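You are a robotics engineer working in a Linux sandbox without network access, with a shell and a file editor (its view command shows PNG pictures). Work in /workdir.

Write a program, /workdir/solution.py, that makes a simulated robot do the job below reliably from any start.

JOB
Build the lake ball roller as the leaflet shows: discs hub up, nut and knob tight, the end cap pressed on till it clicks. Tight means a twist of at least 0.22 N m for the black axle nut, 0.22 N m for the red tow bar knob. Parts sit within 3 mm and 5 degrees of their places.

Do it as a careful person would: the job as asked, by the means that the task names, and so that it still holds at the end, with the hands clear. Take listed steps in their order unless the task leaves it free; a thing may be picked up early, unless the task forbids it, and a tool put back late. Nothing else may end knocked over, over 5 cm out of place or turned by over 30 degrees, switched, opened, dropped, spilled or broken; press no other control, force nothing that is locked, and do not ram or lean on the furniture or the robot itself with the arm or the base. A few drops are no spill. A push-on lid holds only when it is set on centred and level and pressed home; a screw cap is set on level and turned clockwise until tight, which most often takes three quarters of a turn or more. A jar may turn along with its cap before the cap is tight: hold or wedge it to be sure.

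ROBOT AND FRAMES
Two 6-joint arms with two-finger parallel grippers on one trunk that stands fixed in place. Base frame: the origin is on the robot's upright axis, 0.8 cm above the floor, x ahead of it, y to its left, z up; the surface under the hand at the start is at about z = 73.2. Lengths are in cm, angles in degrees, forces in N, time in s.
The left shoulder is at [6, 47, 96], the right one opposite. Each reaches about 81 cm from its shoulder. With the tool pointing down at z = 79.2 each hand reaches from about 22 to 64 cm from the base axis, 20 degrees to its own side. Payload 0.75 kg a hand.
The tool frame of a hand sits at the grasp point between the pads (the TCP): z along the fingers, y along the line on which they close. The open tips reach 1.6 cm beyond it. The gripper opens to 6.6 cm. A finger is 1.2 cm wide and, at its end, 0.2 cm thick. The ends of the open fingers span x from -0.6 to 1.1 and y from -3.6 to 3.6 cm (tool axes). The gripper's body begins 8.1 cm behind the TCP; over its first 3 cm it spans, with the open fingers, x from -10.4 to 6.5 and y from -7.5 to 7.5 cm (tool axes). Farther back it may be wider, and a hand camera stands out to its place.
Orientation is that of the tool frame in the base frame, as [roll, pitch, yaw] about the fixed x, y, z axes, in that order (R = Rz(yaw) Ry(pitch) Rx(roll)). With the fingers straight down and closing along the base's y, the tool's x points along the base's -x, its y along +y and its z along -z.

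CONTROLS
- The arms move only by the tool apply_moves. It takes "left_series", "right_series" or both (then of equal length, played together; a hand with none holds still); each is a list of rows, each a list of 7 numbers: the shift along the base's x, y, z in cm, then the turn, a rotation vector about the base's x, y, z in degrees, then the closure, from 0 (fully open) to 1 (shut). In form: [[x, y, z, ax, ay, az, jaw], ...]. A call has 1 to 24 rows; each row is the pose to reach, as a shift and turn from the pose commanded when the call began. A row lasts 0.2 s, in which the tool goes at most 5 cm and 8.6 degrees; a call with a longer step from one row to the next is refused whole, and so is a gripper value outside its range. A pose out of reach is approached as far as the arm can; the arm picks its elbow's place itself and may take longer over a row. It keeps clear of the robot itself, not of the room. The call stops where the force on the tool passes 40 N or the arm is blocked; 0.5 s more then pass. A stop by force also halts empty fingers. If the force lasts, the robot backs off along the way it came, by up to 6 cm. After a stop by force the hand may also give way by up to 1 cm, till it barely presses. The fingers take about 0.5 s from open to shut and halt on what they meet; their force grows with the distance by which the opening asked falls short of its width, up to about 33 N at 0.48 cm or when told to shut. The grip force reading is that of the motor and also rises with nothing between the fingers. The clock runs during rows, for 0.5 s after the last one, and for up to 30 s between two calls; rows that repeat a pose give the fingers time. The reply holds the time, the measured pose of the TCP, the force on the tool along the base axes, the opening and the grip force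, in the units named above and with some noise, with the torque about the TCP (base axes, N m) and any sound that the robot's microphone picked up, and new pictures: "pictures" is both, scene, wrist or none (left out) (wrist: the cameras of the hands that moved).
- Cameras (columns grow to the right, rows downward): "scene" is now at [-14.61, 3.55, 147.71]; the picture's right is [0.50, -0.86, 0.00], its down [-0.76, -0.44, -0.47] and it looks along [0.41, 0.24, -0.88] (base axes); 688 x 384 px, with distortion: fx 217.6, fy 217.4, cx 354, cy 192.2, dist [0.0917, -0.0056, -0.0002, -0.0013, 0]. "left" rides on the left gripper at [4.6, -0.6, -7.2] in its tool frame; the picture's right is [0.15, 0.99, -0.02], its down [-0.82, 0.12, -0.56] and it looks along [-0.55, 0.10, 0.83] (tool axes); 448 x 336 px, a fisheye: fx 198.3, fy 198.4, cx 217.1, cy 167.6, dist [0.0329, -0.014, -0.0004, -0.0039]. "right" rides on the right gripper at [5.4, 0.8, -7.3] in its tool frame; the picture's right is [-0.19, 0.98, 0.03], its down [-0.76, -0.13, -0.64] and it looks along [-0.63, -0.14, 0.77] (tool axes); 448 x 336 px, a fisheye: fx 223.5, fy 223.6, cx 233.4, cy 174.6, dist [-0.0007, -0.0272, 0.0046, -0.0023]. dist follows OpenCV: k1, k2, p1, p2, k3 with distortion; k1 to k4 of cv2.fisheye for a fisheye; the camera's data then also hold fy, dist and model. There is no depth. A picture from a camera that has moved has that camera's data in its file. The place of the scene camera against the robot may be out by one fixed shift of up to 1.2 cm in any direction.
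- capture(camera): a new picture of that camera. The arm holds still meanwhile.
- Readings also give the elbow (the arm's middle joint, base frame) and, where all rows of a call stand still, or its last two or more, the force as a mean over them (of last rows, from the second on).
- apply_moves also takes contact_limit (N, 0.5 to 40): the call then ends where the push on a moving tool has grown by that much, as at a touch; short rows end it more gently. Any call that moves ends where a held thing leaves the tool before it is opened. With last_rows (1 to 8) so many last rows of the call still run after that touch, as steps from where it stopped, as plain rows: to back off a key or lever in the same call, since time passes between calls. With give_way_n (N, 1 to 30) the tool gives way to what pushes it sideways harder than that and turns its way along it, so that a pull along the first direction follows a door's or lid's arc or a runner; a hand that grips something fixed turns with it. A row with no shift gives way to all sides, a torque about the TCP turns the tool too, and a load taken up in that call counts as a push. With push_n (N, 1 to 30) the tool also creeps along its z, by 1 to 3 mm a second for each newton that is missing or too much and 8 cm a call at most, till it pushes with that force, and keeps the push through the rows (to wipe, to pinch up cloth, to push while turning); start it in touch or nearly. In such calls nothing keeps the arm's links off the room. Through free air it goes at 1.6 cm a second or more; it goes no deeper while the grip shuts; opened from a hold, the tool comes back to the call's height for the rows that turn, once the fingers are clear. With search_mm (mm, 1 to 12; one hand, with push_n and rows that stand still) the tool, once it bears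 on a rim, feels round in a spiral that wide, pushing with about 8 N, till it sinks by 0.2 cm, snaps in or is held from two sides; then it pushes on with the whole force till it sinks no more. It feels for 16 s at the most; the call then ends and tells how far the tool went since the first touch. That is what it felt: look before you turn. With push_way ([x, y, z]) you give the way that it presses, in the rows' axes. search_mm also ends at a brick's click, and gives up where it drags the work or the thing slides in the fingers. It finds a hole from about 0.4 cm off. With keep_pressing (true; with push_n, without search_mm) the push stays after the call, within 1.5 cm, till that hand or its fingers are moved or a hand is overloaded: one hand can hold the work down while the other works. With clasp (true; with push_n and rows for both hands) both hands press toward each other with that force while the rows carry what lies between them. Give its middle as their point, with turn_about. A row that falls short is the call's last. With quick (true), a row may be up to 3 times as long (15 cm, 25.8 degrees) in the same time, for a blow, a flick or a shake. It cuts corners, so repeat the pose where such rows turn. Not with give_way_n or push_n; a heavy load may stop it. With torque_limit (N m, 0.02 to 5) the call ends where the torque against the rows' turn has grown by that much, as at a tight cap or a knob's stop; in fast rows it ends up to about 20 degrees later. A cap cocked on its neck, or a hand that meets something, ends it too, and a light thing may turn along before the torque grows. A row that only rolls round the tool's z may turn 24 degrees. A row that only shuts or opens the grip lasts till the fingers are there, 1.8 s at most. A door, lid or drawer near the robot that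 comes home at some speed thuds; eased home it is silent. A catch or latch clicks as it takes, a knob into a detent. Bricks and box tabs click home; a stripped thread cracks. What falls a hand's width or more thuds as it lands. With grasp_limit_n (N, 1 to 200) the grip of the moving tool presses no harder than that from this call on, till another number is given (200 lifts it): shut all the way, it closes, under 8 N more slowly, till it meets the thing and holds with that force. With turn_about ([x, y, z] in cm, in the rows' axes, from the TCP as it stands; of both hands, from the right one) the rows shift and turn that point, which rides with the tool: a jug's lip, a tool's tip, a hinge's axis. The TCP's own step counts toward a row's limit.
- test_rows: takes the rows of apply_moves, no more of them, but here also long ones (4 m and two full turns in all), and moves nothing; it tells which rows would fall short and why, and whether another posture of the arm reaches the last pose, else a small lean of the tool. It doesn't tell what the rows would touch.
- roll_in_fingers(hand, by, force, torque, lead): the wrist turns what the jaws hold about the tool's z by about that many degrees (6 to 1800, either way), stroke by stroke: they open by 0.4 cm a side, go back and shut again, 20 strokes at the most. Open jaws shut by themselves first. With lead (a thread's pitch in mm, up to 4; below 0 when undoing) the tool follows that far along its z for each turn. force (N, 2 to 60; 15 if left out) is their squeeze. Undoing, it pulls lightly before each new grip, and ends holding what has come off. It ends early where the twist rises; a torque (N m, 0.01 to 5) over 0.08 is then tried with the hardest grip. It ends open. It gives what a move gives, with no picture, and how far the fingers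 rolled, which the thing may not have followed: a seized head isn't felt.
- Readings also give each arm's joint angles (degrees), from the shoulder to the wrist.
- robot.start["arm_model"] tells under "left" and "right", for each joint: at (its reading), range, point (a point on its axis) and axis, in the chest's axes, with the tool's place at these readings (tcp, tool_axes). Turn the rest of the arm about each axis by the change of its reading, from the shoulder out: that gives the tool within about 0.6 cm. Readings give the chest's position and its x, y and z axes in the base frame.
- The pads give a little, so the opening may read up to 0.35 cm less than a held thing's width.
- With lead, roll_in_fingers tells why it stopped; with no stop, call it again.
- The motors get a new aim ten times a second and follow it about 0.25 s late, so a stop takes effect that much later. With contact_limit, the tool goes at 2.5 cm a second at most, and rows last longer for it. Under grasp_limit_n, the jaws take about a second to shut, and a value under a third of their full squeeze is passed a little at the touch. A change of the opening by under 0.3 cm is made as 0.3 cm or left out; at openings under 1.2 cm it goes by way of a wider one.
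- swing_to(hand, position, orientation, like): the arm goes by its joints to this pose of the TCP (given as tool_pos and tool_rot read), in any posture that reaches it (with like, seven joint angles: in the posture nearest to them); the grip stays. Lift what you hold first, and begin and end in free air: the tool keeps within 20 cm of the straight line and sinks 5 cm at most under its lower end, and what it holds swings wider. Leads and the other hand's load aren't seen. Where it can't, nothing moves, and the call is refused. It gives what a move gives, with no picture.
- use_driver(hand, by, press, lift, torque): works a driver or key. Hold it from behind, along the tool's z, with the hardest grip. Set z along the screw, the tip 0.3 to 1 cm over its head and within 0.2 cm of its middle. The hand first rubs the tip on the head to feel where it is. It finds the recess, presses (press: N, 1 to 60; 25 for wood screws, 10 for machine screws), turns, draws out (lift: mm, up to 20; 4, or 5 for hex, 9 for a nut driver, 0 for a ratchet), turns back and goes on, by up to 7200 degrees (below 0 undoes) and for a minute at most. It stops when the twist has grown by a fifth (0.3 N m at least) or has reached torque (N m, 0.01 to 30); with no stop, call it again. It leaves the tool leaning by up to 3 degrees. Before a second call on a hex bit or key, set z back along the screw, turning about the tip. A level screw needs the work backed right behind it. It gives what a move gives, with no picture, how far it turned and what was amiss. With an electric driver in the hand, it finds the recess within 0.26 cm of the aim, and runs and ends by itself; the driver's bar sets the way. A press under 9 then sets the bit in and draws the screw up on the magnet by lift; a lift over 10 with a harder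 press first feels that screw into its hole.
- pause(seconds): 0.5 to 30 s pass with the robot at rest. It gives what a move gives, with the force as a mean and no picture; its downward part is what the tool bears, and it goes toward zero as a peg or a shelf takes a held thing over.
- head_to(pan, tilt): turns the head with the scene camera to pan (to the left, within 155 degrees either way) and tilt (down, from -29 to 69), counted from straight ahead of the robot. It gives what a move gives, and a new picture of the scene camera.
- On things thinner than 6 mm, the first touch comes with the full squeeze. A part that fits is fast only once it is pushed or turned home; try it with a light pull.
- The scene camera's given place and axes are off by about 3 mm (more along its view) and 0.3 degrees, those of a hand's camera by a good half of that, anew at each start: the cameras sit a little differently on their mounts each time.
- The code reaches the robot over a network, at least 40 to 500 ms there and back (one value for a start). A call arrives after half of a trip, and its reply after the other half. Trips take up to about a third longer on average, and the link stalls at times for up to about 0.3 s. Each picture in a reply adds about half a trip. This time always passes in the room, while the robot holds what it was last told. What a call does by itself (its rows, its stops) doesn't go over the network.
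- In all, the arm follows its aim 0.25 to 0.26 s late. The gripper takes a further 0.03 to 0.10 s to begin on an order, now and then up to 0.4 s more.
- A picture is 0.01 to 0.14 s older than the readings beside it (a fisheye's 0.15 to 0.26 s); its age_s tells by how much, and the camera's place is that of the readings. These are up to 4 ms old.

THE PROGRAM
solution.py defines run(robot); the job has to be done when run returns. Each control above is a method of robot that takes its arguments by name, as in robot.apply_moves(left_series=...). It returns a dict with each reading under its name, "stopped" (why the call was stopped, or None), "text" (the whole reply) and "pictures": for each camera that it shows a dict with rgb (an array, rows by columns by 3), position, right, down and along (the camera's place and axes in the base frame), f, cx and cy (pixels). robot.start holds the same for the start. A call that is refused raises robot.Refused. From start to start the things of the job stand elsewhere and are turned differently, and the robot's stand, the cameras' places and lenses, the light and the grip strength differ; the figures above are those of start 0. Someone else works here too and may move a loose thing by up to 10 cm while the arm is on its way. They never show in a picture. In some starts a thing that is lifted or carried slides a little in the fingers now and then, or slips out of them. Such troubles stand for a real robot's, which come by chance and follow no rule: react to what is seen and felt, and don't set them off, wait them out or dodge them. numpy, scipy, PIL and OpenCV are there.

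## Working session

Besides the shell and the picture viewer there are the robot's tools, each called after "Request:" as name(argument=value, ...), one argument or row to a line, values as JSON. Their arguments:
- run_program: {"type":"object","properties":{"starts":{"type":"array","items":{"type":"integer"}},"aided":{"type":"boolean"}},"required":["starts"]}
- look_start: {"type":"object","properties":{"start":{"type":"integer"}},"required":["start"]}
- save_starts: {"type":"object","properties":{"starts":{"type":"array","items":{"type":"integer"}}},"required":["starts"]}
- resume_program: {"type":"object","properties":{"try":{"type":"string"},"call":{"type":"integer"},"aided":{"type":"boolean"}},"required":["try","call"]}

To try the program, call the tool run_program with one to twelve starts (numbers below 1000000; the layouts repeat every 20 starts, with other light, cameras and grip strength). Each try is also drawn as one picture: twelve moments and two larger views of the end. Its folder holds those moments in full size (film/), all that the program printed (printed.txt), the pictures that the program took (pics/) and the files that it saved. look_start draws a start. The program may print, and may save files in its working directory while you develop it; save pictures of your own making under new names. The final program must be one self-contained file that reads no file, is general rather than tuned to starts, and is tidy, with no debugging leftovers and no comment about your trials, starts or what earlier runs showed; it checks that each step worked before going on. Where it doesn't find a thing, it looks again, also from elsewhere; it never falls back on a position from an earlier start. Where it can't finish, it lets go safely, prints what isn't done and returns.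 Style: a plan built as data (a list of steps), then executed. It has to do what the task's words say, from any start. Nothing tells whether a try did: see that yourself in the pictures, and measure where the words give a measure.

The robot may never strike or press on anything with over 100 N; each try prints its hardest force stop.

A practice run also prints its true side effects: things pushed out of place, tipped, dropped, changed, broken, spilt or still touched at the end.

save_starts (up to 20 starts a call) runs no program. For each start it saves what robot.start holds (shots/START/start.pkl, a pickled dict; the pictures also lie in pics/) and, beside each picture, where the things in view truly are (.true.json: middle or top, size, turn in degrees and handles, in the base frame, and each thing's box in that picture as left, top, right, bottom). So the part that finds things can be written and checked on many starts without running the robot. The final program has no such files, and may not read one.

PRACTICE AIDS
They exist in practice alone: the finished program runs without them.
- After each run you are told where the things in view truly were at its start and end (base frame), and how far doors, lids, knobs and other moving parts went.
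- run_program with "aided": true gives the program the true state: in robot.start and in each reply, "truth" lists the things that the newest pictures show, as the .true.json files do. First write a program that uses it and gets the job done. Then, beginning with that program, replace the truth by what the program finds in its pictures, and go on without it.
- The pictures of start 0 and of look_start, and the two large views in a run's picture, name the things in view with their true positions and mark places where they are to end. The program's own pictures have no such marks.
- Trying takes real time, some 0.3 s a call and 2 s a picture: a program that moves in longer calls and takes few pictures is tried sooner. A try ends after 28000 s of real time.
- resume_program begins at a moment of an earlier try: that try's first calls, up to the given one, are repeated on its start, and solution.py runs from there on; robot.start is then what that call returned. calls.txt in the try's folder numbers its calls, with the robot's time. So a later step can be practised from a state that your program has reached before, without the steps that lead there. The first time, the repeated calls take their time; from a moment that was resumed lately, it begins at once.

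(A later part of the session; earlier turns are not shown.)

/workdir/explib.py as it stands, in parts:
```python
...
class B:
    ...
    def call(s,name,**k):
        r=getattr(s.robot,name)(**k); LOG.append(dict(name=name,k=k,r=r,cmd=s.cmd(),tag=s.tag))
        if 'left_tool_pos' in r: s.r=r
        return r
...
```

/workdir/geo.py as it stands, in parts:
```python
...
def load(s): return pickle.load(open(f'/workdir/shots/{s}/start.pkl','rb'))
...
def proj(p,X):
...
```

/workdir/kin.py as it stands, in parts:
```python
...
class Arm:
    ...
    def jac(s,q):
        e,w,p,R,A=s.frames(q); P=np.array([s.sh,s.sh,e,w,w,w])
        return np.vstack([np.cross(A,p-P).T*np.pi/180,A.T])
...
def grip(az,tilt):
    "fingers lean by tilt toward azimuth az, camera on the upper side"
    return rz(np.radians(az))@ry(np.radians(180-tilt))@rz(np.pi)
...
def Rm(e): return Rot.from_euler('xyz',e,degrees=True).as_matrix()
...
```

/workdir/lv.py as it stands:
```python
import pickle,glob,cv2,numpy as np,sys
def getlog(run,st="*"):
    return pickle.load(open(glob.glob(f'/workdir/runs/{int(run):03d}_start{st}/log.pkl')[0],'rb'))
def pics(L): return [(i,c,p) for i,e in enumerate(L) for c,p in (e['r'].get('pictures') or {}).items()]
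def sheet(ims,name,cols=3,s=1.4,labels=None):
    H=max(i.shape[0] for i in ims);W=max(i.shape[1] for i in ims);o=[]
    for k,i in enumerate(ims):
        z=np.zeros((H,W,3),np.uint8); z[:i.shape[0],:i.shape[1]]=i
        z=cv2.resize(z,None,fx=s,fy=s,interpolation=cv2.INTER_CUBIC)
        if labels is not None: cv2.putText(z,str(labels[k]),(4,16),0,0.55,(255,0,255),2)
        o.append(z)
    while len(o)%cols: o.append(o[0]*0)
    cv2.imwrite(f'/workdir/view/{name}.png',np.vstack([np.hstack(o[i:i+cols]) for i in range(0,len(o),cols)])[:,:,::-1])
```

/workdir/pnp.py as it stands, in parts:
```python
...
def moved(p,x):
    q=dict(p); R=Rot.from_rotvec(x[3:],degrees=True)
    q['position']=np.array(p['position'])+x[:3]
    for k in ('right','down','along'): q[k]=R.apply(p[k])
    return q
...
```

View /workdir/view/a.png

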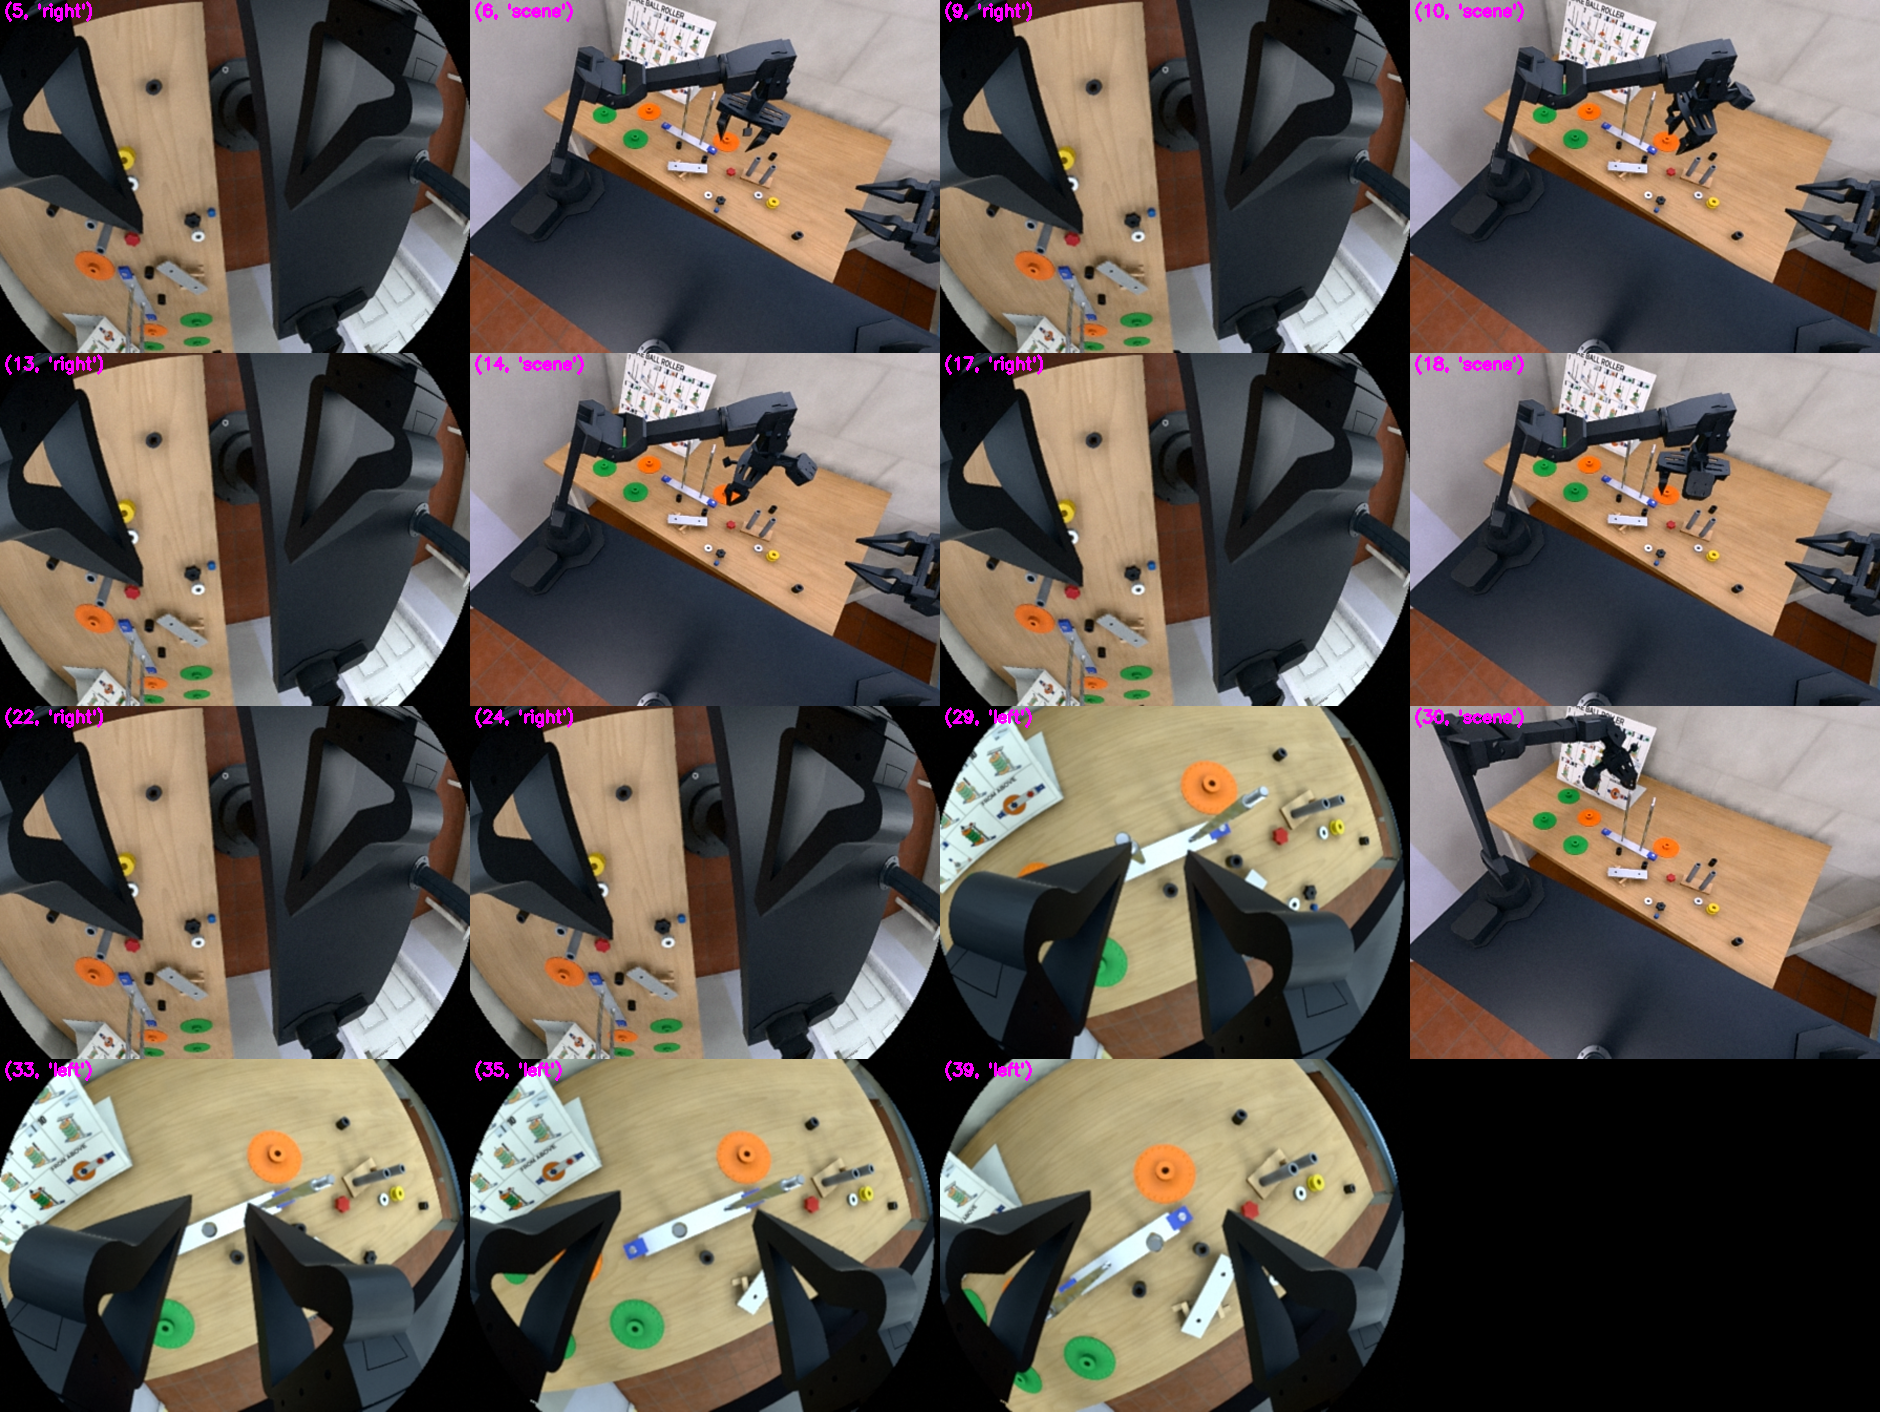

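```bash
cd /workdir; cat >> lv.py <<'E'
def reading(L,i):
    while 'left_tool_pos' not in L[i]['r']: i-=1
    return L[i]['r']
E
python3 - <<'E'
from lv import *; from geo import *; from kin import *
L=getlog(6,0); P=[p for p in pics(L) if L[p[0]]['tag']=='shape' and p[1]=='right']
ims=[]
for i,c,p in P[:2]+P[2:]:
    r=reading(L,i)
    T=np.array(r['left_tool_pos']);R=Rm(r['left_tool_rot'])
    v=R.T@(T-p['position']); ax=0 if abs(v[1])>abs(v[0]) else 1
    U,Z=np.meshgrid(np.arange(-14,14,1/25),np.arange(-22,4,1/25))
    X=T+U.reshape(-1,1)*R[:,ax]+Z.reshape(-1,1)*R[:,2]
    u=proj(p,X).astype('f4').reshape(*U.shape,2)
    im=cv2.remap(p['rgb'],u[...,0],u[...,1],cv2.INTER_CUBIC)
    im=(255*(im/255.)**.6).astype('u1')
    for k in range(-14,14,2): cv2.line(im,((k+14)*25,0),((k+14)*25,780),(255,0,0) if k==0 else (255,255,0),1); cv2.putText(im,str(k),((k+14)*25+2,14),0,.5,(255,0,0))
    for k in range(-22,4,2): cv2.line(im,(0,(k+22)*25),(840,(k+22)*25),(255,0,0) if k==0 else (255,255,0),1); cv2.putText(im,str(k),(2,(k+22)*25-2),0,.5,(255,0,0))
    ims.append(im)
sheet(ims,'a',2,1)
E
```

```text
(no output)
```

View /workdir/view/a.png

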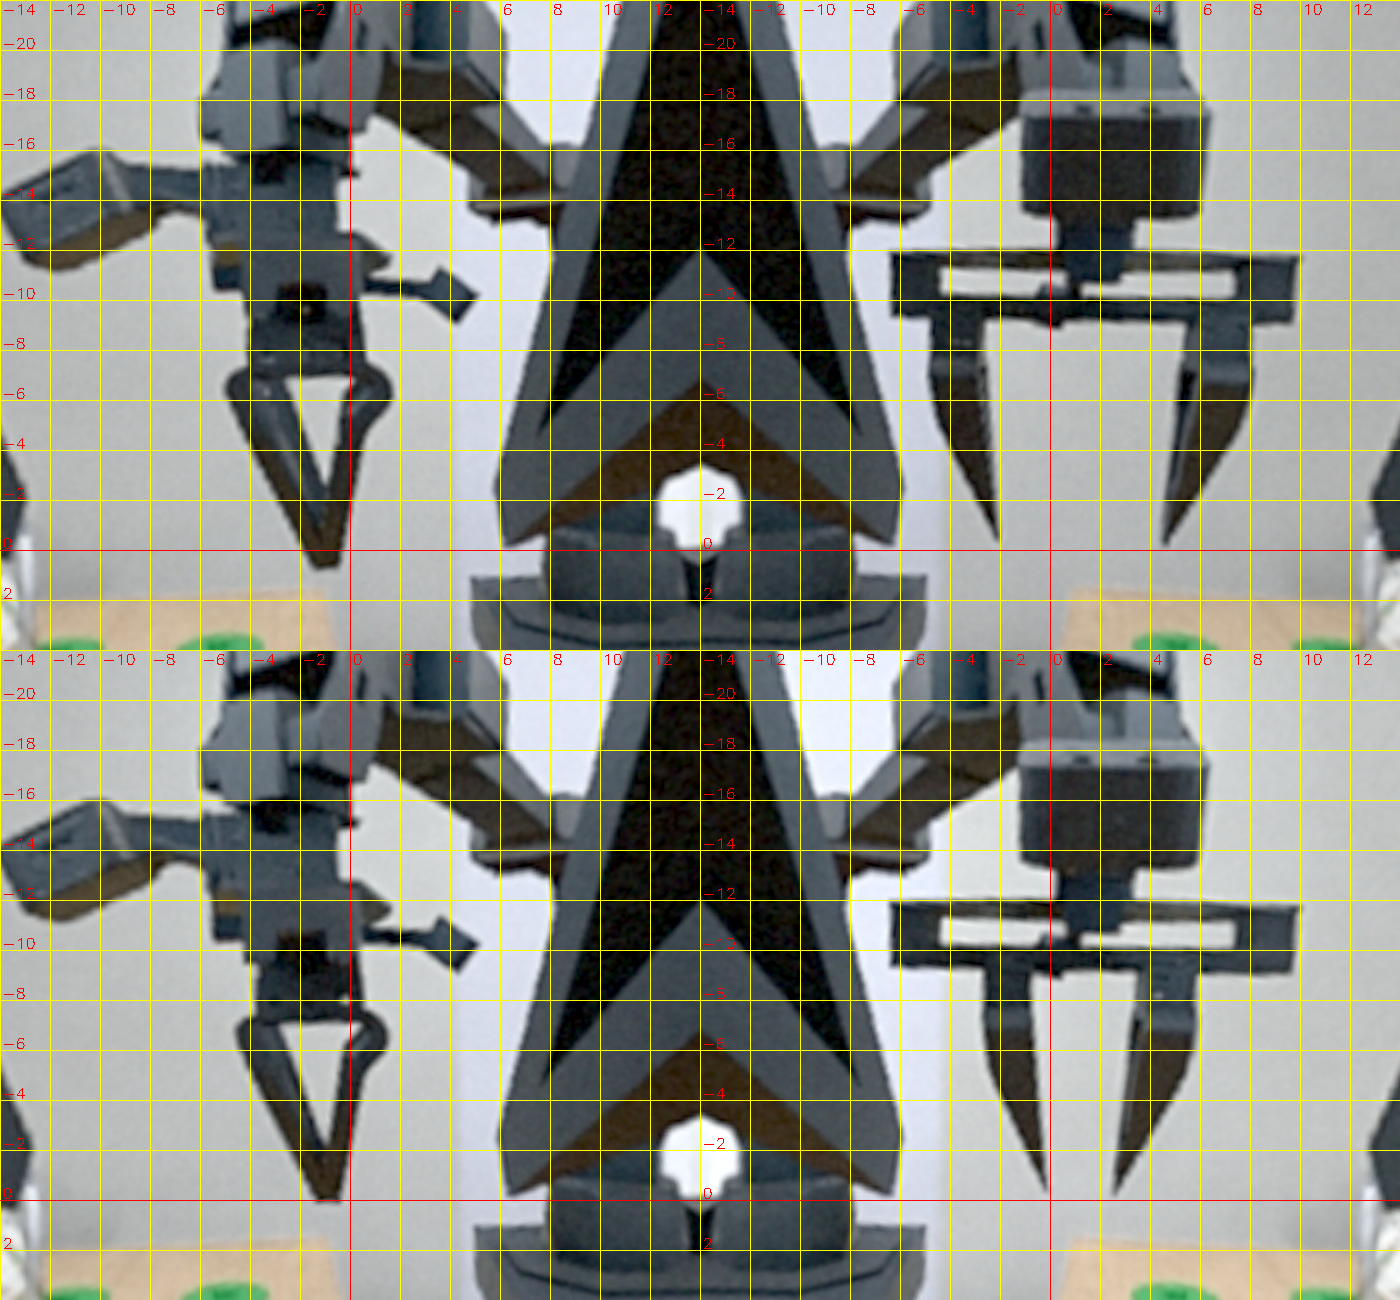

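```bash
cd /workdir
python3 - <<'E'
from lv import *
ims=[];lab=[]
for s in (0,2,13,18):
    L=getlog(6,s); P=[p for p in pics(L) if L[p[0]]['tag'] in('high','low')]
    S=[p for p in pics(L) if L[p[0]]['tag']=='scene'][0]
    for p in (P[3],P[14],P[28]): ims.append(p[2]['rgb']); lab.append((s,)+p[:2])
    ims.append(S[2]['rgb'][:336,120:568]); lab.append(s)
sheet(ims,'a',4,1.05,lab)
E
```

```text
(no output)
```

View /workdir/view/a.png

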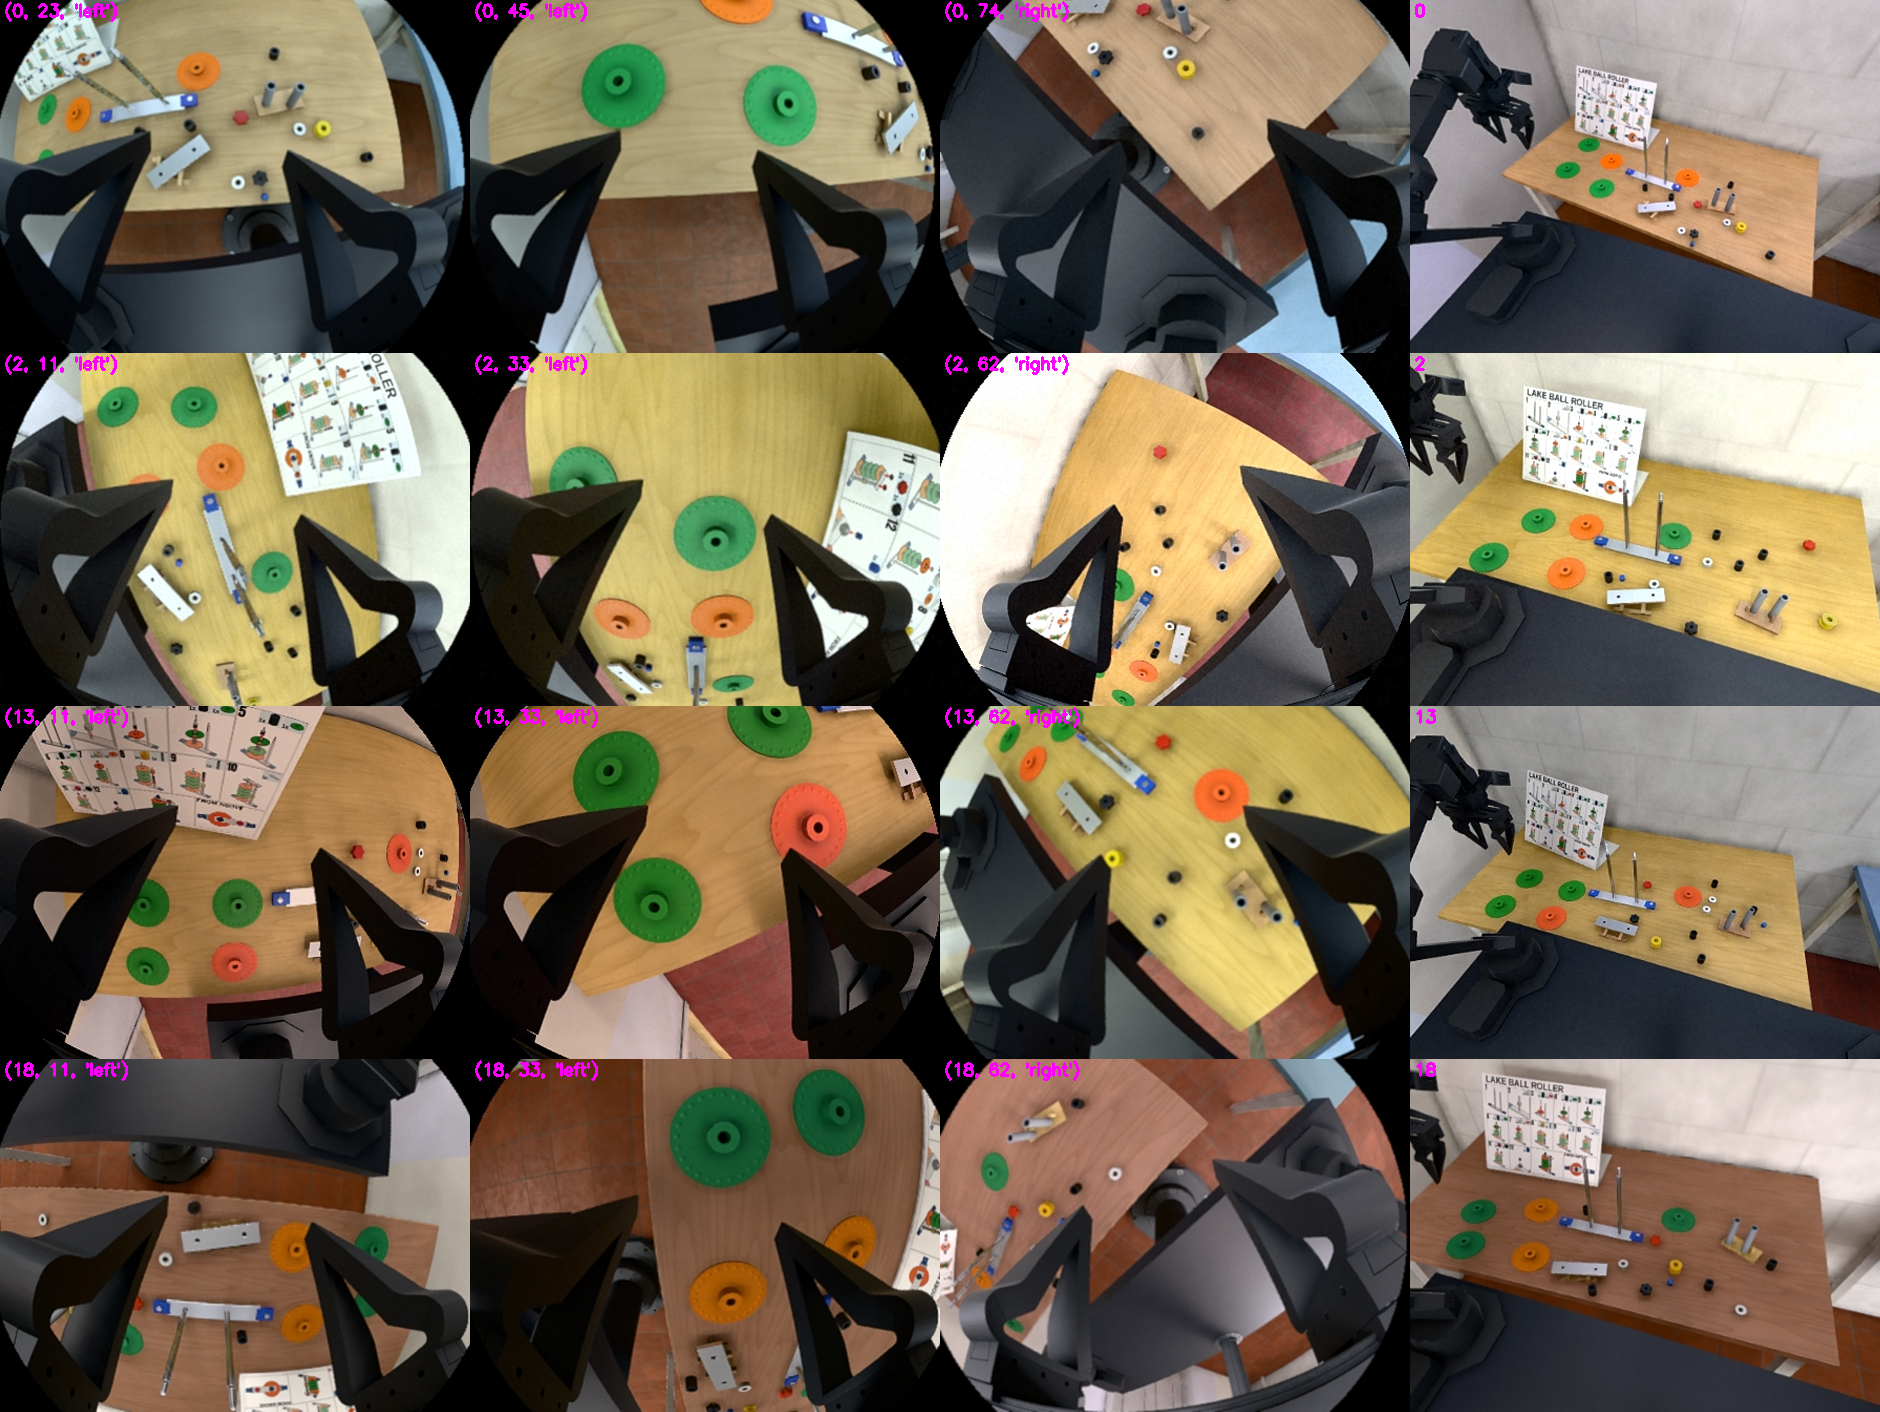

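```bash
cd /workdir; cat > calib0.py <<'E'
from lv import *; from geo import *; from kin import *
import pnp
from scipy.optimize import least_squares
from scipy.ndimage import map_coordinates
def ring(c,r,z,n,cam=None):
    a=np.arange(n)*2*np.pi/n; N=np.c_[np.cos(a),np.sin(a),0*a]; X=np.array([c[0],c[1],z])+r*N
    if cam is not None: k=((cam-X)*N).sum(1)>0; X,N=X[k],N[k]
    return X,N
def model(t,cam):
    c=t['centre']; z0,z1=t['foot_top_z']; n=t['name']
    if 'disc' in n: return [ring(c,5.5,z0+.2,40),ring(c,.62,z1,8)]
    if 'bush' in n: return [ring(c,1.4,z1,16),ring(c,.62,z1,8)]
    if 'spacer' in n:
        X,N=ring(c,1.2,z1,16); k=((cam-X)*N).sum(1)<0
        return [(X[k],N[k]),ring(c,1.2,z0,16,cam)]
    if 'bobbin' in n: return [ring(c,1.7,z1,16),ring(c,.62,z1,8)]
    if 'sleeve' in n: return [ring(c,.68,z1,12)]
    return []
def measure(img,p,X,N,span):
    u=proj(p,X); T=np.cross([0,0,1],N); t=proj(p,X+.01*T)-u; t/=np.linalg.norm(t,axis=1,keepdims=True)+1e-12
    n=np.c_[t[:,1],-t[:,0]]; s=np.arange(-span-.5,span+.51,.25)
    S=(u[:,None]+s[None,:,None]*n[:,None]).astype('f4')
    v=np.stack([map_coordinates(img[...,k],[S[...,1],S[...,0]],order=1) for k in range(3)],-1)
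    g=np.linalg.norm(v[:,4:]-v[:,:-4],axis=2); s=s[2:-2]
    k=np.clip(g.argmax(1),1,len(s)-2); i=np.arange(len(k)); a,b,c=g[i,k-1],g[i,k],g[i,k+1]
    off=s[k]+.25*np.clip((a-c)/(2*(a-2*b+c)-1e-9),-1,1)
    ok=(b>6)&(b>=a)&(b>=c)&(S[...,0].min(1)>1)&(S[...,0].max(1)<446)&(S[...,1].min(1)>1)&(S[...,1].max(1)<334)&(v.max(2).max(1)>50)
    return u+off[:,None]*n,n,ok
def fitpose(p,things):
    T=[t for t in things if 'box' in t and t['name']!='side bar' and 'sleeve' not in t['name']]
    if len(T)<5: return None
    C=np.array([t['centre'] for t in T]); U=np.array([[(t['box'][0]+t['box'][2])/2,(t['box'][1]+t['box'][3])/2] for t in T])
    x=least_squares(lambda x:np.r_[(proj(pnp.moved(p,x),C)-U).ravel(),x[:3]*1.],np.zeros(6),loss='cauchy',f_scale=8).x
    x=least_squares(lambda x:np.r_[(proj(pnp.moved(p,x),C)-U).ravel(),x[:3]*.5],x,loss='cauchy',f_scale=1).x
    img=cv2.GaussianBlur(p['rgb'].astype('f4'),(0,0),.6)
    M=[m for t in things if 'box' in t for m in model(t,p['position'])]
    X=np.vstack([m[0] for m in M]);N=np.vstack([m[1] for m in M])
    for span in (3,2,1.5):
        u,n,ok=measure(img,pnp.moved(p,x),X,N,span)
        s=least_squares(lambda x:((proj(pnp.moved(p,x),X[ok])-u[ok])*n[ok]).sum(1),x,loss='cauchy',f_scale=.4); x=s.x
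    cov=np.linalg.inv(s.jac.T@s.jac)*.35**2
    return x,np.sqrt(np.diag(cov)),np.median(abs(s.fun)),ok.sum()
if __name__=='__main__':
    np.set_printoptions(precision=2,suppress=True,linewidth=220)
    out={}
    for s in (0,2,13,18):
        L=getlog(6,s)
        for i,c,p in pics(L):
            if c=='scene' or L[i]['tag'] not in('high','low'): continue
            r=L[i]['r']; tr=r['truth']
            if i<25 and s==0 and not out: print(type(tr), tr.keys() if isinstance(tr,dict) else tr[:2])
            import glob
            things=tr['things'] if isinstance(tr,dict) else tr
            f=fitpose(p,things)
            if f is None: continue
            out.setdefault((s,c),[]).append((i,p,r,f,L[i]['cmd'][c]))
    pickle.dump(out,open('cal.pkl','wb'))
    for k in list(out)[:2]:
        for i,p,r,f,_ in out[k]:
            x=f[0]; tcp=np.array(r[k[1]+'_tool_pos']); e=p['position']+x[:3]+Rot.from_rotvec(x[3:],degrees=True).apply(tcp-p['position'])-tcp
            print(k,i,np.array(r[k[1]+'_joint angles'])[J].round(0),'dtcp',e,'rot',x[3:],'sd',f[1][[0,3]],round(f[2],2),f[3])
E
python3 calib0.py
```

```text
<class 'list'> [{'name': 'white bush', 'centre': [32.1, 7.5, 73.8], 'size': [2.8, 2.8, 1.2], 'yaw': -108.0, 'tilt': 0, 'foot_top_z': [73.2, 74.4]}, {'name': 'orange disc', 'centre': [60.6, 11.9, 74.0], 'size': [11.0, 11.0, 1.7], 'yaw': -178.0, 'tilt': 0, 'foot_top_z': [73.2, 74.9]}]
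<class 'list'> [{'name': 'white bush', 'centre': [32.1, 7.5, 73.8], 'size': [2.8, 2.8, 1.2], 'yaw': -108.0, 'tilt': 0, 'foot_top_z': [73.2, 74.4]}, {'name': 'orange disc', 'centre': [60.6, 11.9, 74.0], 'size': [11.0, 11.0, 1.7], 'yaw': -178.0, 'tilt': 0, 'foot_top_z': [73.2, 74.9]}]
<class 'list'> [{'name': 'white bush', 'centre': [32.1, 7.5, 73.8], 'size': [2.8, 2.8, 1.2], 'yaw': -108.0, 'tilt': 0, 'foot_top_z': [73.2, 74.4]}, {'name': 'orange disc', 'centre': [60.6, 11.9, 74.0], 'size': [11.0, 11.0, 1.7], 'yaw': -178.0, 'tilt': 0, 'foot_top_z': [73.2, 74.9]}]
<class 'list'> [{'name': 'white bush', 'centre': [32.1, 7.5, 73.8], 'size': [2.8, 2.8, 1.2], 'yaw': -108.0, 'tilt': 0, 'foot_top_z': [73.2, 74.4]}, {'name': 'orange disc', 'centre': [60.6, 11.9, 74.0], 'size': [11.0, 11.0, 1.7], 'yaw': -178.0, 'tilt': 0, 'foot_top_z': [73.2, 74.9]}]
```

```bash
cd /workdir; ls runs/006_start0/pics | head -8; python3 - <<'E'
from geo import *
np.set_printoptions(precision=2,suppress=True,linewidth=220)
S={}
for s in range(20):
    d=load(s)
    for c in('scene','left','right'):
        p=d['pictures'][c]; im=p['rgb'].astype(float)
        for t in json.load(open(f'shots/{s}/pics/000_{c}.true.json'))['things']:
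            if 'box' not in t: continue
            l,tp,r,b=t['box']; w=r-l;h=b-tp
            if min(w,h)<7 or max(w,h)>1.5*min(w,h) and t['name'] not in('side bar',) : continue
            big=im[max(tp-h//2-6,0):b+h//2+6,max(l-w//2-6,0):r+w//2+6].reshape(-1,3)
            wood=big[(big[:,0]>big[:,2]*1.1)&(big[:,0]>60)]
            if len(wood)<.5*len(big): continue
            bg=np.median(wood,0)
            P=im[tp+h//5:b-h//5+1,l+w//5:r-w//5+1].reshape(-1,3)
            if 'bush' in t['name'] or 'bobbin' in t['name']: P=P[P.sum(1)>=np.median(P.sum(1))]
            S.setdefault(t['name'],[]).append((np.median(P,0),bg))
def F(c): c=np.log(c+12); return np.c_[c[:,0]-c[:,1],c[:,2]-c[:,1],c@[.3,.6,.1]]
for n,v in S.items():
    a=F(np.array([x[0] for x in v]));b=F(np.array([x[1] for x in v]))
    q=lambda z:np.percentile(z,[3,50,97],axis=0).T.ravel()
    print(f'{n:20s}',len(v),'abs',q(a)[:6],'rel',q(a-b))
print('table',q(b))
import cv2
im=np.full((900,1500,3),255,'u1')
for n,v in S.items():
    for a,b in v:
        fa,fb=F(a[None])[0],F(b[None])[0]
        for f,x0,col in((fa,300,a),(fb,300,b),(fa-fb,1100,a)):
            cv2.circle(im,(int(x0+f[0]*280),int(250-f[1]*280)),4,tuple(float(x)*.8 for x in col[::-1]),-1)
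for x0 in(300,1100): cv2.line(im,(x0,0),(x0,900),(0,0,0)); 
cv2.line(im,(0,250),(1500,250),(0,0,0))
cv2.imwrite('view/a.png',im)
E
```

```text
000_left.json
000_left.png
000_right.json
000_right.png
000_scene.json
000_scene.png
003_right.json
003_right.png
white bush           105 abs [nan nan nan nan nan nan] rel [nan nan nan nan nan nan nan nan nan]
orange disc          80 abs [ 0.47  0.66  0.86 -2.07 -1.09 -0.32] rel [ 0.2   0.47  0.61 -1.75 -0.77  0.01 -0.5  -0.22 -0.01]
black spacer         192 abs [nan nan nan nan nan nan] rel [nan nan nan nan nan nan nan nan nan]
green disc           114 abs [-1.62 -1.13 -0.75 -1.11 -0.69 -0.49] rel [-1.78 -1.3  -0.82 -0.68 -0.34  0.01 -0.78 -0.52 -0.25]
grey sleeve          53 abs [-0.07  0.03  0.17 -0.29 -0.09  0.05] rel [-0.19 -0.11 -0.05  0.03  0.2   0.41 -1.44 -0.17  0.02]
yellow rope bobbin   55 abs [ 0.01  0.12  0.26 -1.64 -0.89 -0.52] rel [-0.13 -0.04  0.06 -1.21 -0.55 -0.11 -0.04  0.21  0.48]
side bar             55 abs [nan nan nan nan nan nan] rel [nan nan nan nan nan nan nan nan nan]
black axle nut       55 abs [-0.19 -0.03  0.14 -0.21  0.    0.16] rel [-0.33 -0.2   0.03  0.03  0.3   0.57 -1.22 -0.98 -0.66]
table [ 0.05  0.15  0.32 -0.61 -0.29 -0.12  4.68  5.1   5.42]
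numpy/_core/fromnumeric.py:3860: RuntimeWarning: Mean of empty slice.
  return _methods._mean(a, axis=axis, dtype=dtype,
numpy/_core/_methods.py:136: RuntimeWarning: invalid value encountered in divide
  ret = um.true_divide(
numpy/_core/_methods.py:144: RuntimeWarning: invalid value encountered in scalar divide
  ret = ret.dtype.type(ret / rcount)
Traceback (most recent call last):
  File "<stdin>", line 31, in <module>
ValueError: cannot convert float NaN to integer
```

View /workdir/view/a.png

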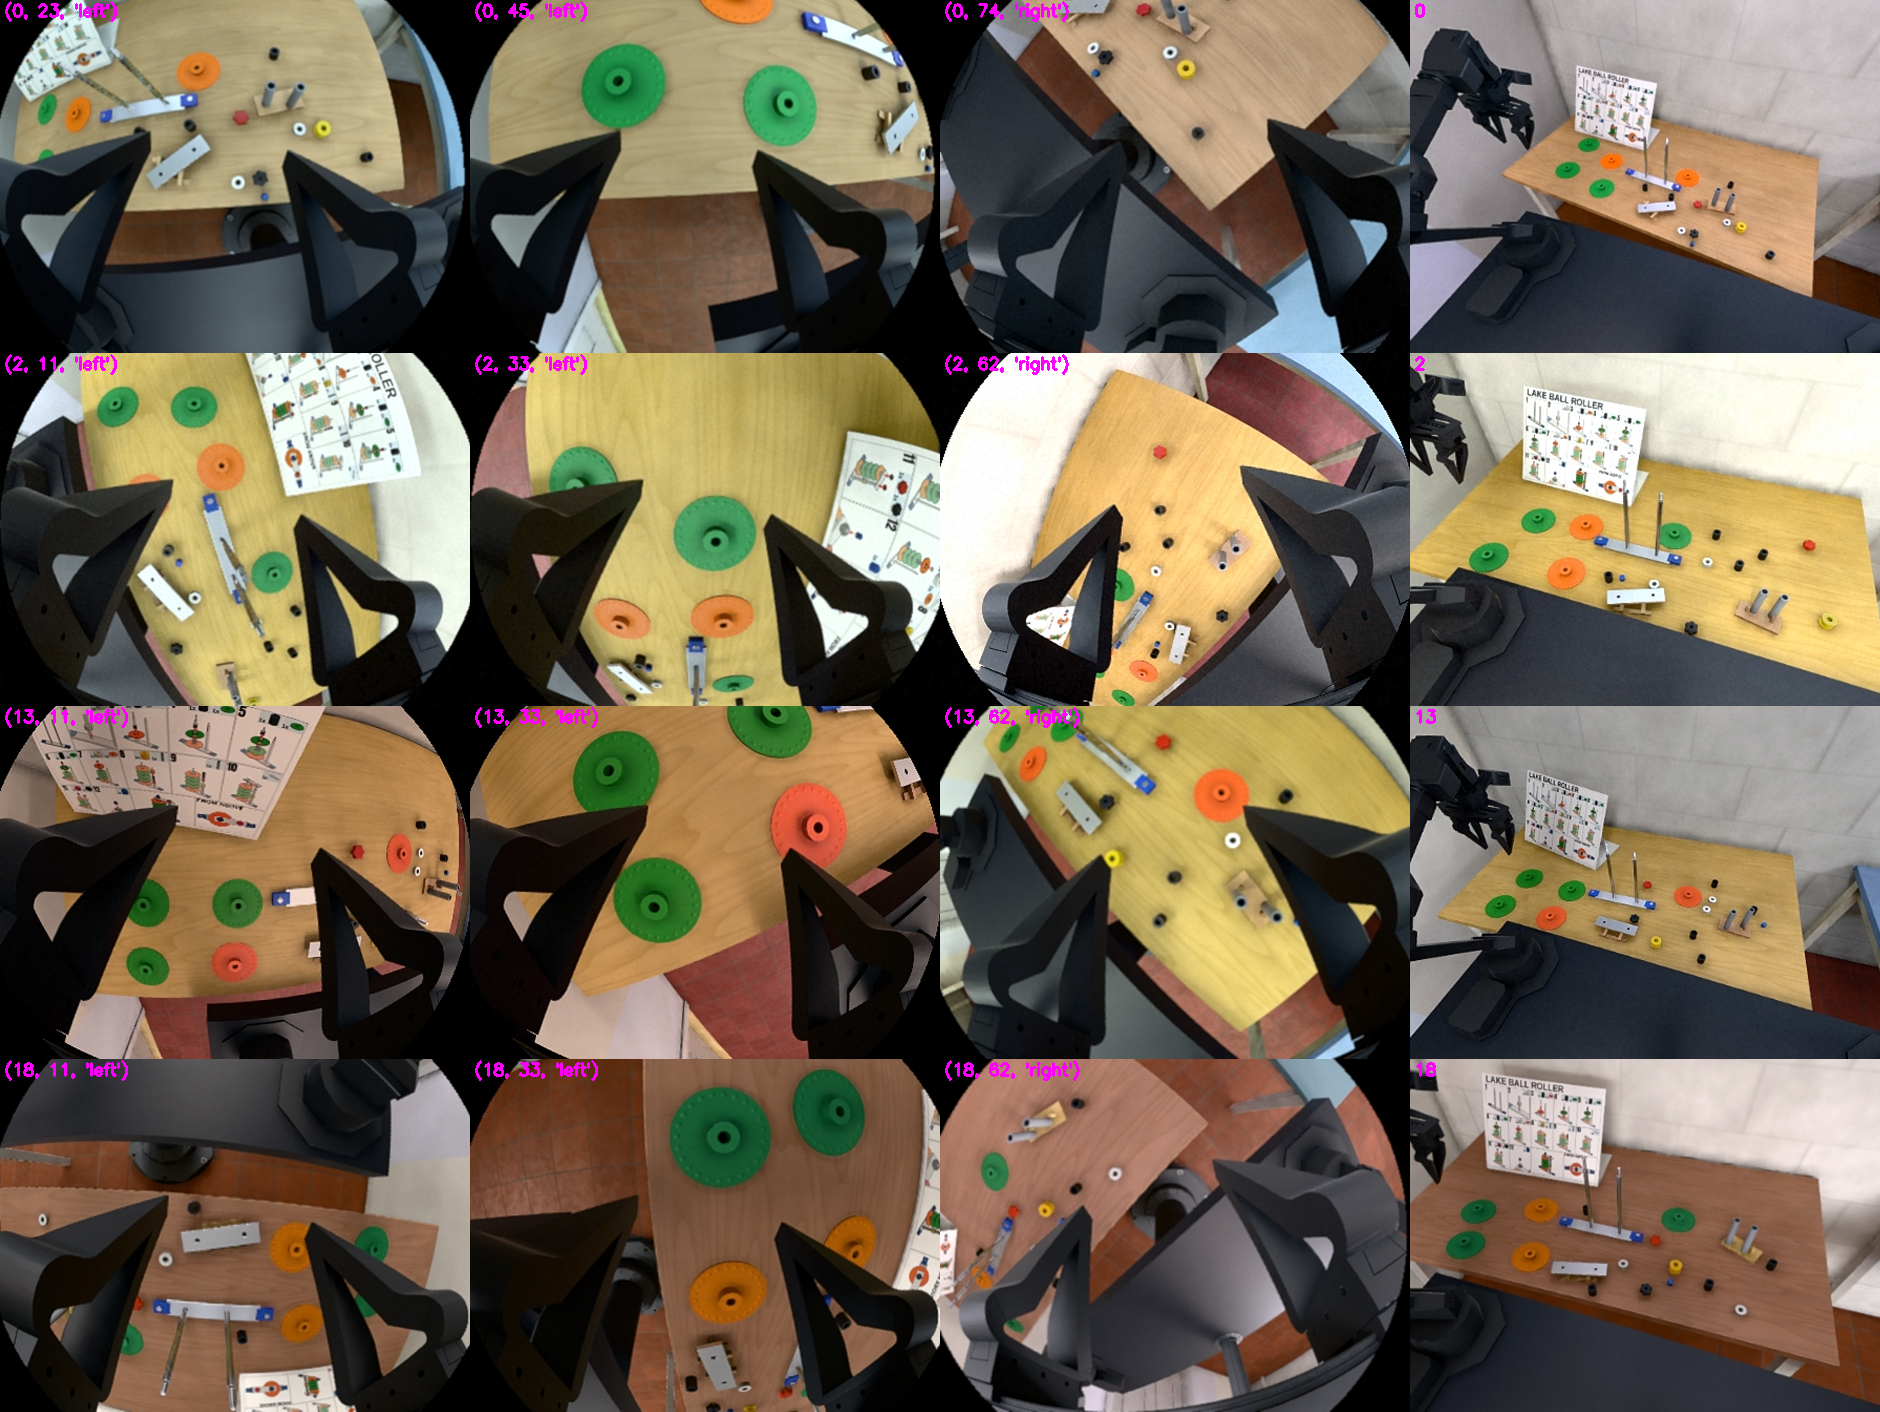

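```bash
cd /workdir; rm -f view/a.png; python3 - <<'E'
s=open('calib0.py').read()
a=s.index("    T=[t for t in things if 'box'"); b=s.index("    img=cv2.Gaus")
s=s[:a]+'''    T=[t for t in things if t['name']!='side bar' and 'sleeve' not in t['name']]
    if len(T)<5: return None
    C=np.array([t['centre'] for t in T])
    c=np.log(p['rgb'].astype('f4')+12); F=np.dstack([c[...,0]-c[...,1],c[...,2]-c[...,1],c@np.array([.3,.6,.1],'f4')])
    w=(F[...,1]<-.1)&(F[...,0]>0)&(F[...,0]<.4)&(F[...,2]>4.5); G=F-np.median(F[w],0); A_,B_,L_=G.transpose(2,0,1)
    m={'green':A_<-.5,'orange':(A_>.2)&(L_>-.6),'black':(L_<-.7),'white':(B_>.12)&(L_>0),'yellow':(B_<-.15)&(abs(A_)<.15)&(L_>0)}
    D={}
    for k,v in m.items():
        n,lab,st,ce=cv2.connectedComponentsWithStats(v.astype('u1')); z=np.ones(v.shape,'u1')
        for j in range(1,n):
            if (150 if k in('green','orange') else 15)<st[j,4]<(2500 if k not in('green','orange') else 20000): z[int(ce[j,1]),int(ce[j,0])]=0
        D[k]=cv2.distanceTransform(z,cv2.DIST_L2,3)
    def cost(x,cap):
        u=proj(pnp.moved(p,x),C); o=[]
        for t,(a,b) in zip(T,u): o.append(min(D[t['name'].split()[0]][int(b),int(a)],cap) if 0<=a<448 and 0<=b<336 else cap)
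        return np.array(o)
    g=np.arange(-7,7.1,1.75); X=[np.r_[0,0,0,a,b,c] for a in g for b in g for c in g]
    x=min(X,key=lambda x:cost(x,10).sum())
    rng=np.random.default_rng(0); best=cost(x,6).sum()
    for it in range(700):
        y=x+rng.normal(size=6)*[.2,.2,.2,.5,.5,.5]*rng.random(); cy=cost(y,6).sum()+(y[:3]**2).sum()
        if cy<best or it==0: x,best=y,cy
    things=[t for t,c in zip(T,cost(x,6)) if c<5]
    if len(things)<5: return None
'''+s[b:]
s=s.replace("for t in things if 'box' in t for m","for t in things for m").replace("            if i<25 and s==0 and not out: print(type(tr), tr.keys() if isinstance(tr,dict) else tr[:2])\n","")
open('calib0.py','w').write(s)
E
python3 calib0.py
```

```text
(0, 'left') 17 [  40.   18.   58.  -13.   69. -160.] dtcp [-0.8  -0.24 -0.16] rot [ 2.38 -0.82 -0.1 ] sd [0.27 0.09] 0.26 152
(0, 'left') 19 [ 24.   5.  83.  17.  67. 140.] dtcp [-0.35 -0.07 -0.21] rot [ 2.08  0.32 -1.12] sd [0.13 0.06] 0.26 276
(0, 'left') 21 [ 24.  16.  66.  38. 110.  78.] dtcp [ 0.16  0.57 -0.  ] rot [ 1.45  0.59 -1.4 ] sd [0.14 0.06] 0.2 263
(0, 'left') 23 [  68.   11.   75.  -31.   78. -129.] dtcp [ 0.28 -0.09  0.07] rot [ 2.28 -0.66  0.14] sd [0.14 0.07] 0.21 258
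(0, 'left') 25 [  26.   -3.   82.  -20.   86. -102.] dtcp [ 0.68 -0.24  0.31] rot [ 2.3   1.4  -0.03] sd [0.19 0.07] 0.23 256
(0, 'left') 27 [ 24.  40.  25.  32.  91. 128.] dtcp [-0.41 -0.02 -0.47] rot [ 2.16 -0.01 -0.78] sd [0.13 0.07] 0.25 274
(0, 'left') 29 [  11.    1.   83.  -22.   69. -128.] dtcp [ 0.25 -0.45  0.16] rot [ 2.23  1.28 -0.06] sd [0.16 0.08] 0.23 264
(0, 'left') 31 [  -1.   20.   59.  -27.   90. -124.] dtcp [ 0.14 -0.36  0.27] rot [1.43 1.45 0.15] sd [0.15 0.08] 0.27 257
(0, 'left') 33 [ 29. -30. 115.  21.  69. 145.] dtcp [ 0.26 -0.02  0.15] rot [ 2.33  0.68 -1.39] sd [0.16 0.2 ] 0.25 163
(0, 'left') 35 [  10.  -19.   91.   -1.   96. -149.] dtcp [ 0.43 -0.2   0.33] rot [ 1.85  1.67 -0.42] sd [0.29 0.08] 0.26 171
(0, 'left') 37 [ -11.  -36.  119.  -15.   79. -156.] dtcp [ 0.3  -0.35  0.29] rot [ 1.49  2.06 -0.28] sd [0.13 0.12] 0.18 181
(0, 'left') 39 [-14.  -2.  80.  11. 101. 133.] dtcp [-0.26 -0.35  0.22] rot [ 1.22  1.52 -0.88] sd [0.14 0.07] 0.23 272
(0, 'left') 41 [  70.   33.   73.  -20.   45. -144.] dtcp [ 0.15  0.06 -0.22] rot [ 2.19 -1.1  -0.53] sd [0.05 0.13] 0.23 152
(0, 'left') 42 [  68.   37.   70.  -24.   48. -147.] dtcp [ 0.19  0.04 -0.18] rot [ 2.26 -0.98 -0.47] sd [0.04 0.1 ] 0.26 166
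(0, 'left') 49 [  68.   36.   66.  -20.   50. -143.] dtcp [ 0.19  0.02 -0.21] rot [ 2.28 -0.96 -0.5 ] sd [0.05 0.13] 0.23 152
(0, 'left') 50 [  67.   39.   63.  -17.   46. -139.] dtcp [ 0.18  0.03 -0.2 ] rot [ 2.2  -0.87 -0.52] sd [0.06 0.21] 0.26 130
(0, 'left') 57 [ 60.  29.  77.  21.  45. 142.] dtcp [-0.22  0.21 -0.4 ] rot [ 1.92 -0.65 -1.57] sd [0.08 0.11] 0.29 104
(0, 'left') 58 [ 58.  33.  73.  18.  48. 139.] dtcp [-0.21  0.21 -0.37] rot [ 1.92 -0.61 -1.51] sd [0.06 0.1 ] 0.27 135
(0, 'left') 61 [-43.  -4. 132.  45.  48.  82.] dtcp [ 0.02 -0.89  0.03] rot [ 0.09  0.69 -2.31] sd [0.05 0.07] 0.33 205
(0, 'left') 62 [-41.  -7. 129.  42.  50.  79.] dtcp [ 0.02 -1.02  0.21] rot [ 0.56  1.31 -2.08] sd [0.07 0.1 ] 0.22 184
(0, 'left') 65 [  71.   31.   73.  -12.   44. -160.] dtcp [ 0.09  0.11 -0.27] rot [ 2.14 -1.06 -0.74] sd [0.07 0.22] 0.28 104
(0, 'left') 66 [  69.   29.   77.  -15.   47. -156.] dtcp [ 0.16  0.07 -0.21] rot [ 2.21 -0.94 -0.68] sd [0.06 0.13] 0.29 167
(0, 'right') 72 [ 26.  23.  59.  18.  69. 137.] dtcp [-0.26  0.21 -0.3 ] rot [-3.65 -1.33 -0.05] sd [0.26 0.27] 0.26 120
(0, 'right') 74 [ 33. -26. 111.  12.  66. 161.] dtcp [ 0.64 -0.18 -0.01] rot [-3.36 -0.77  0.17] sd [0.67 0.5 ] 0.2 88
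(0, 'right') 76 [ 39.  24.  48.   9.  98. 145.] dtcp [ 0.01 -0.18 -0.18] rot [-2.98 -2.25 -0.85] sd [0.25 0.32] 0.2 104
(0, 'right') 78 [ 37.  17.  47.   7. 114.  86.] dtcp [0.32 0.42 0.2 ] rot [-3.79 -2.14 -1.32] sd [0.39 0.36] 0.22 117
(0, 'right') 80 [ 46.  28.  73.   5.  72. 148.] dtcp [ 0.15 -0.12 -0.11] rot [-2.9  -2.37  0.97] sd [0.07 0.14] 0.21 94
(0, 'right') 84 [  49.   13.  101.  -18.   33. -151.] dtcp [-0.39  0.46  0.03] rot [-1.96 -2.5   2.15] sd [0.08 0.05] 0.24 158
(0, 'right') 85 [  51.   12.   97.  -14.   37. -155.] dtcp [-0.37  0.37  0.01] rot [-1.93 -2.51  1.84] sd [0.1  0.05] 0.28 200
(0, 'right') 88 [ 49.  -2. 120.  27.  33. 136.] dtcp [-0.23 -0.06 -0.39] rot [-2.3  -1.83  2.37] sd [0.06 0.21] 0.2 80
(0, 'right') 89 [ 51.   2. 117.  30.  35. 132.] dtcp [-0.31 -0.15 -0.48] rot [-2.31 -1.97  2.41] sd [0.07 0.22] 0.21 80
```

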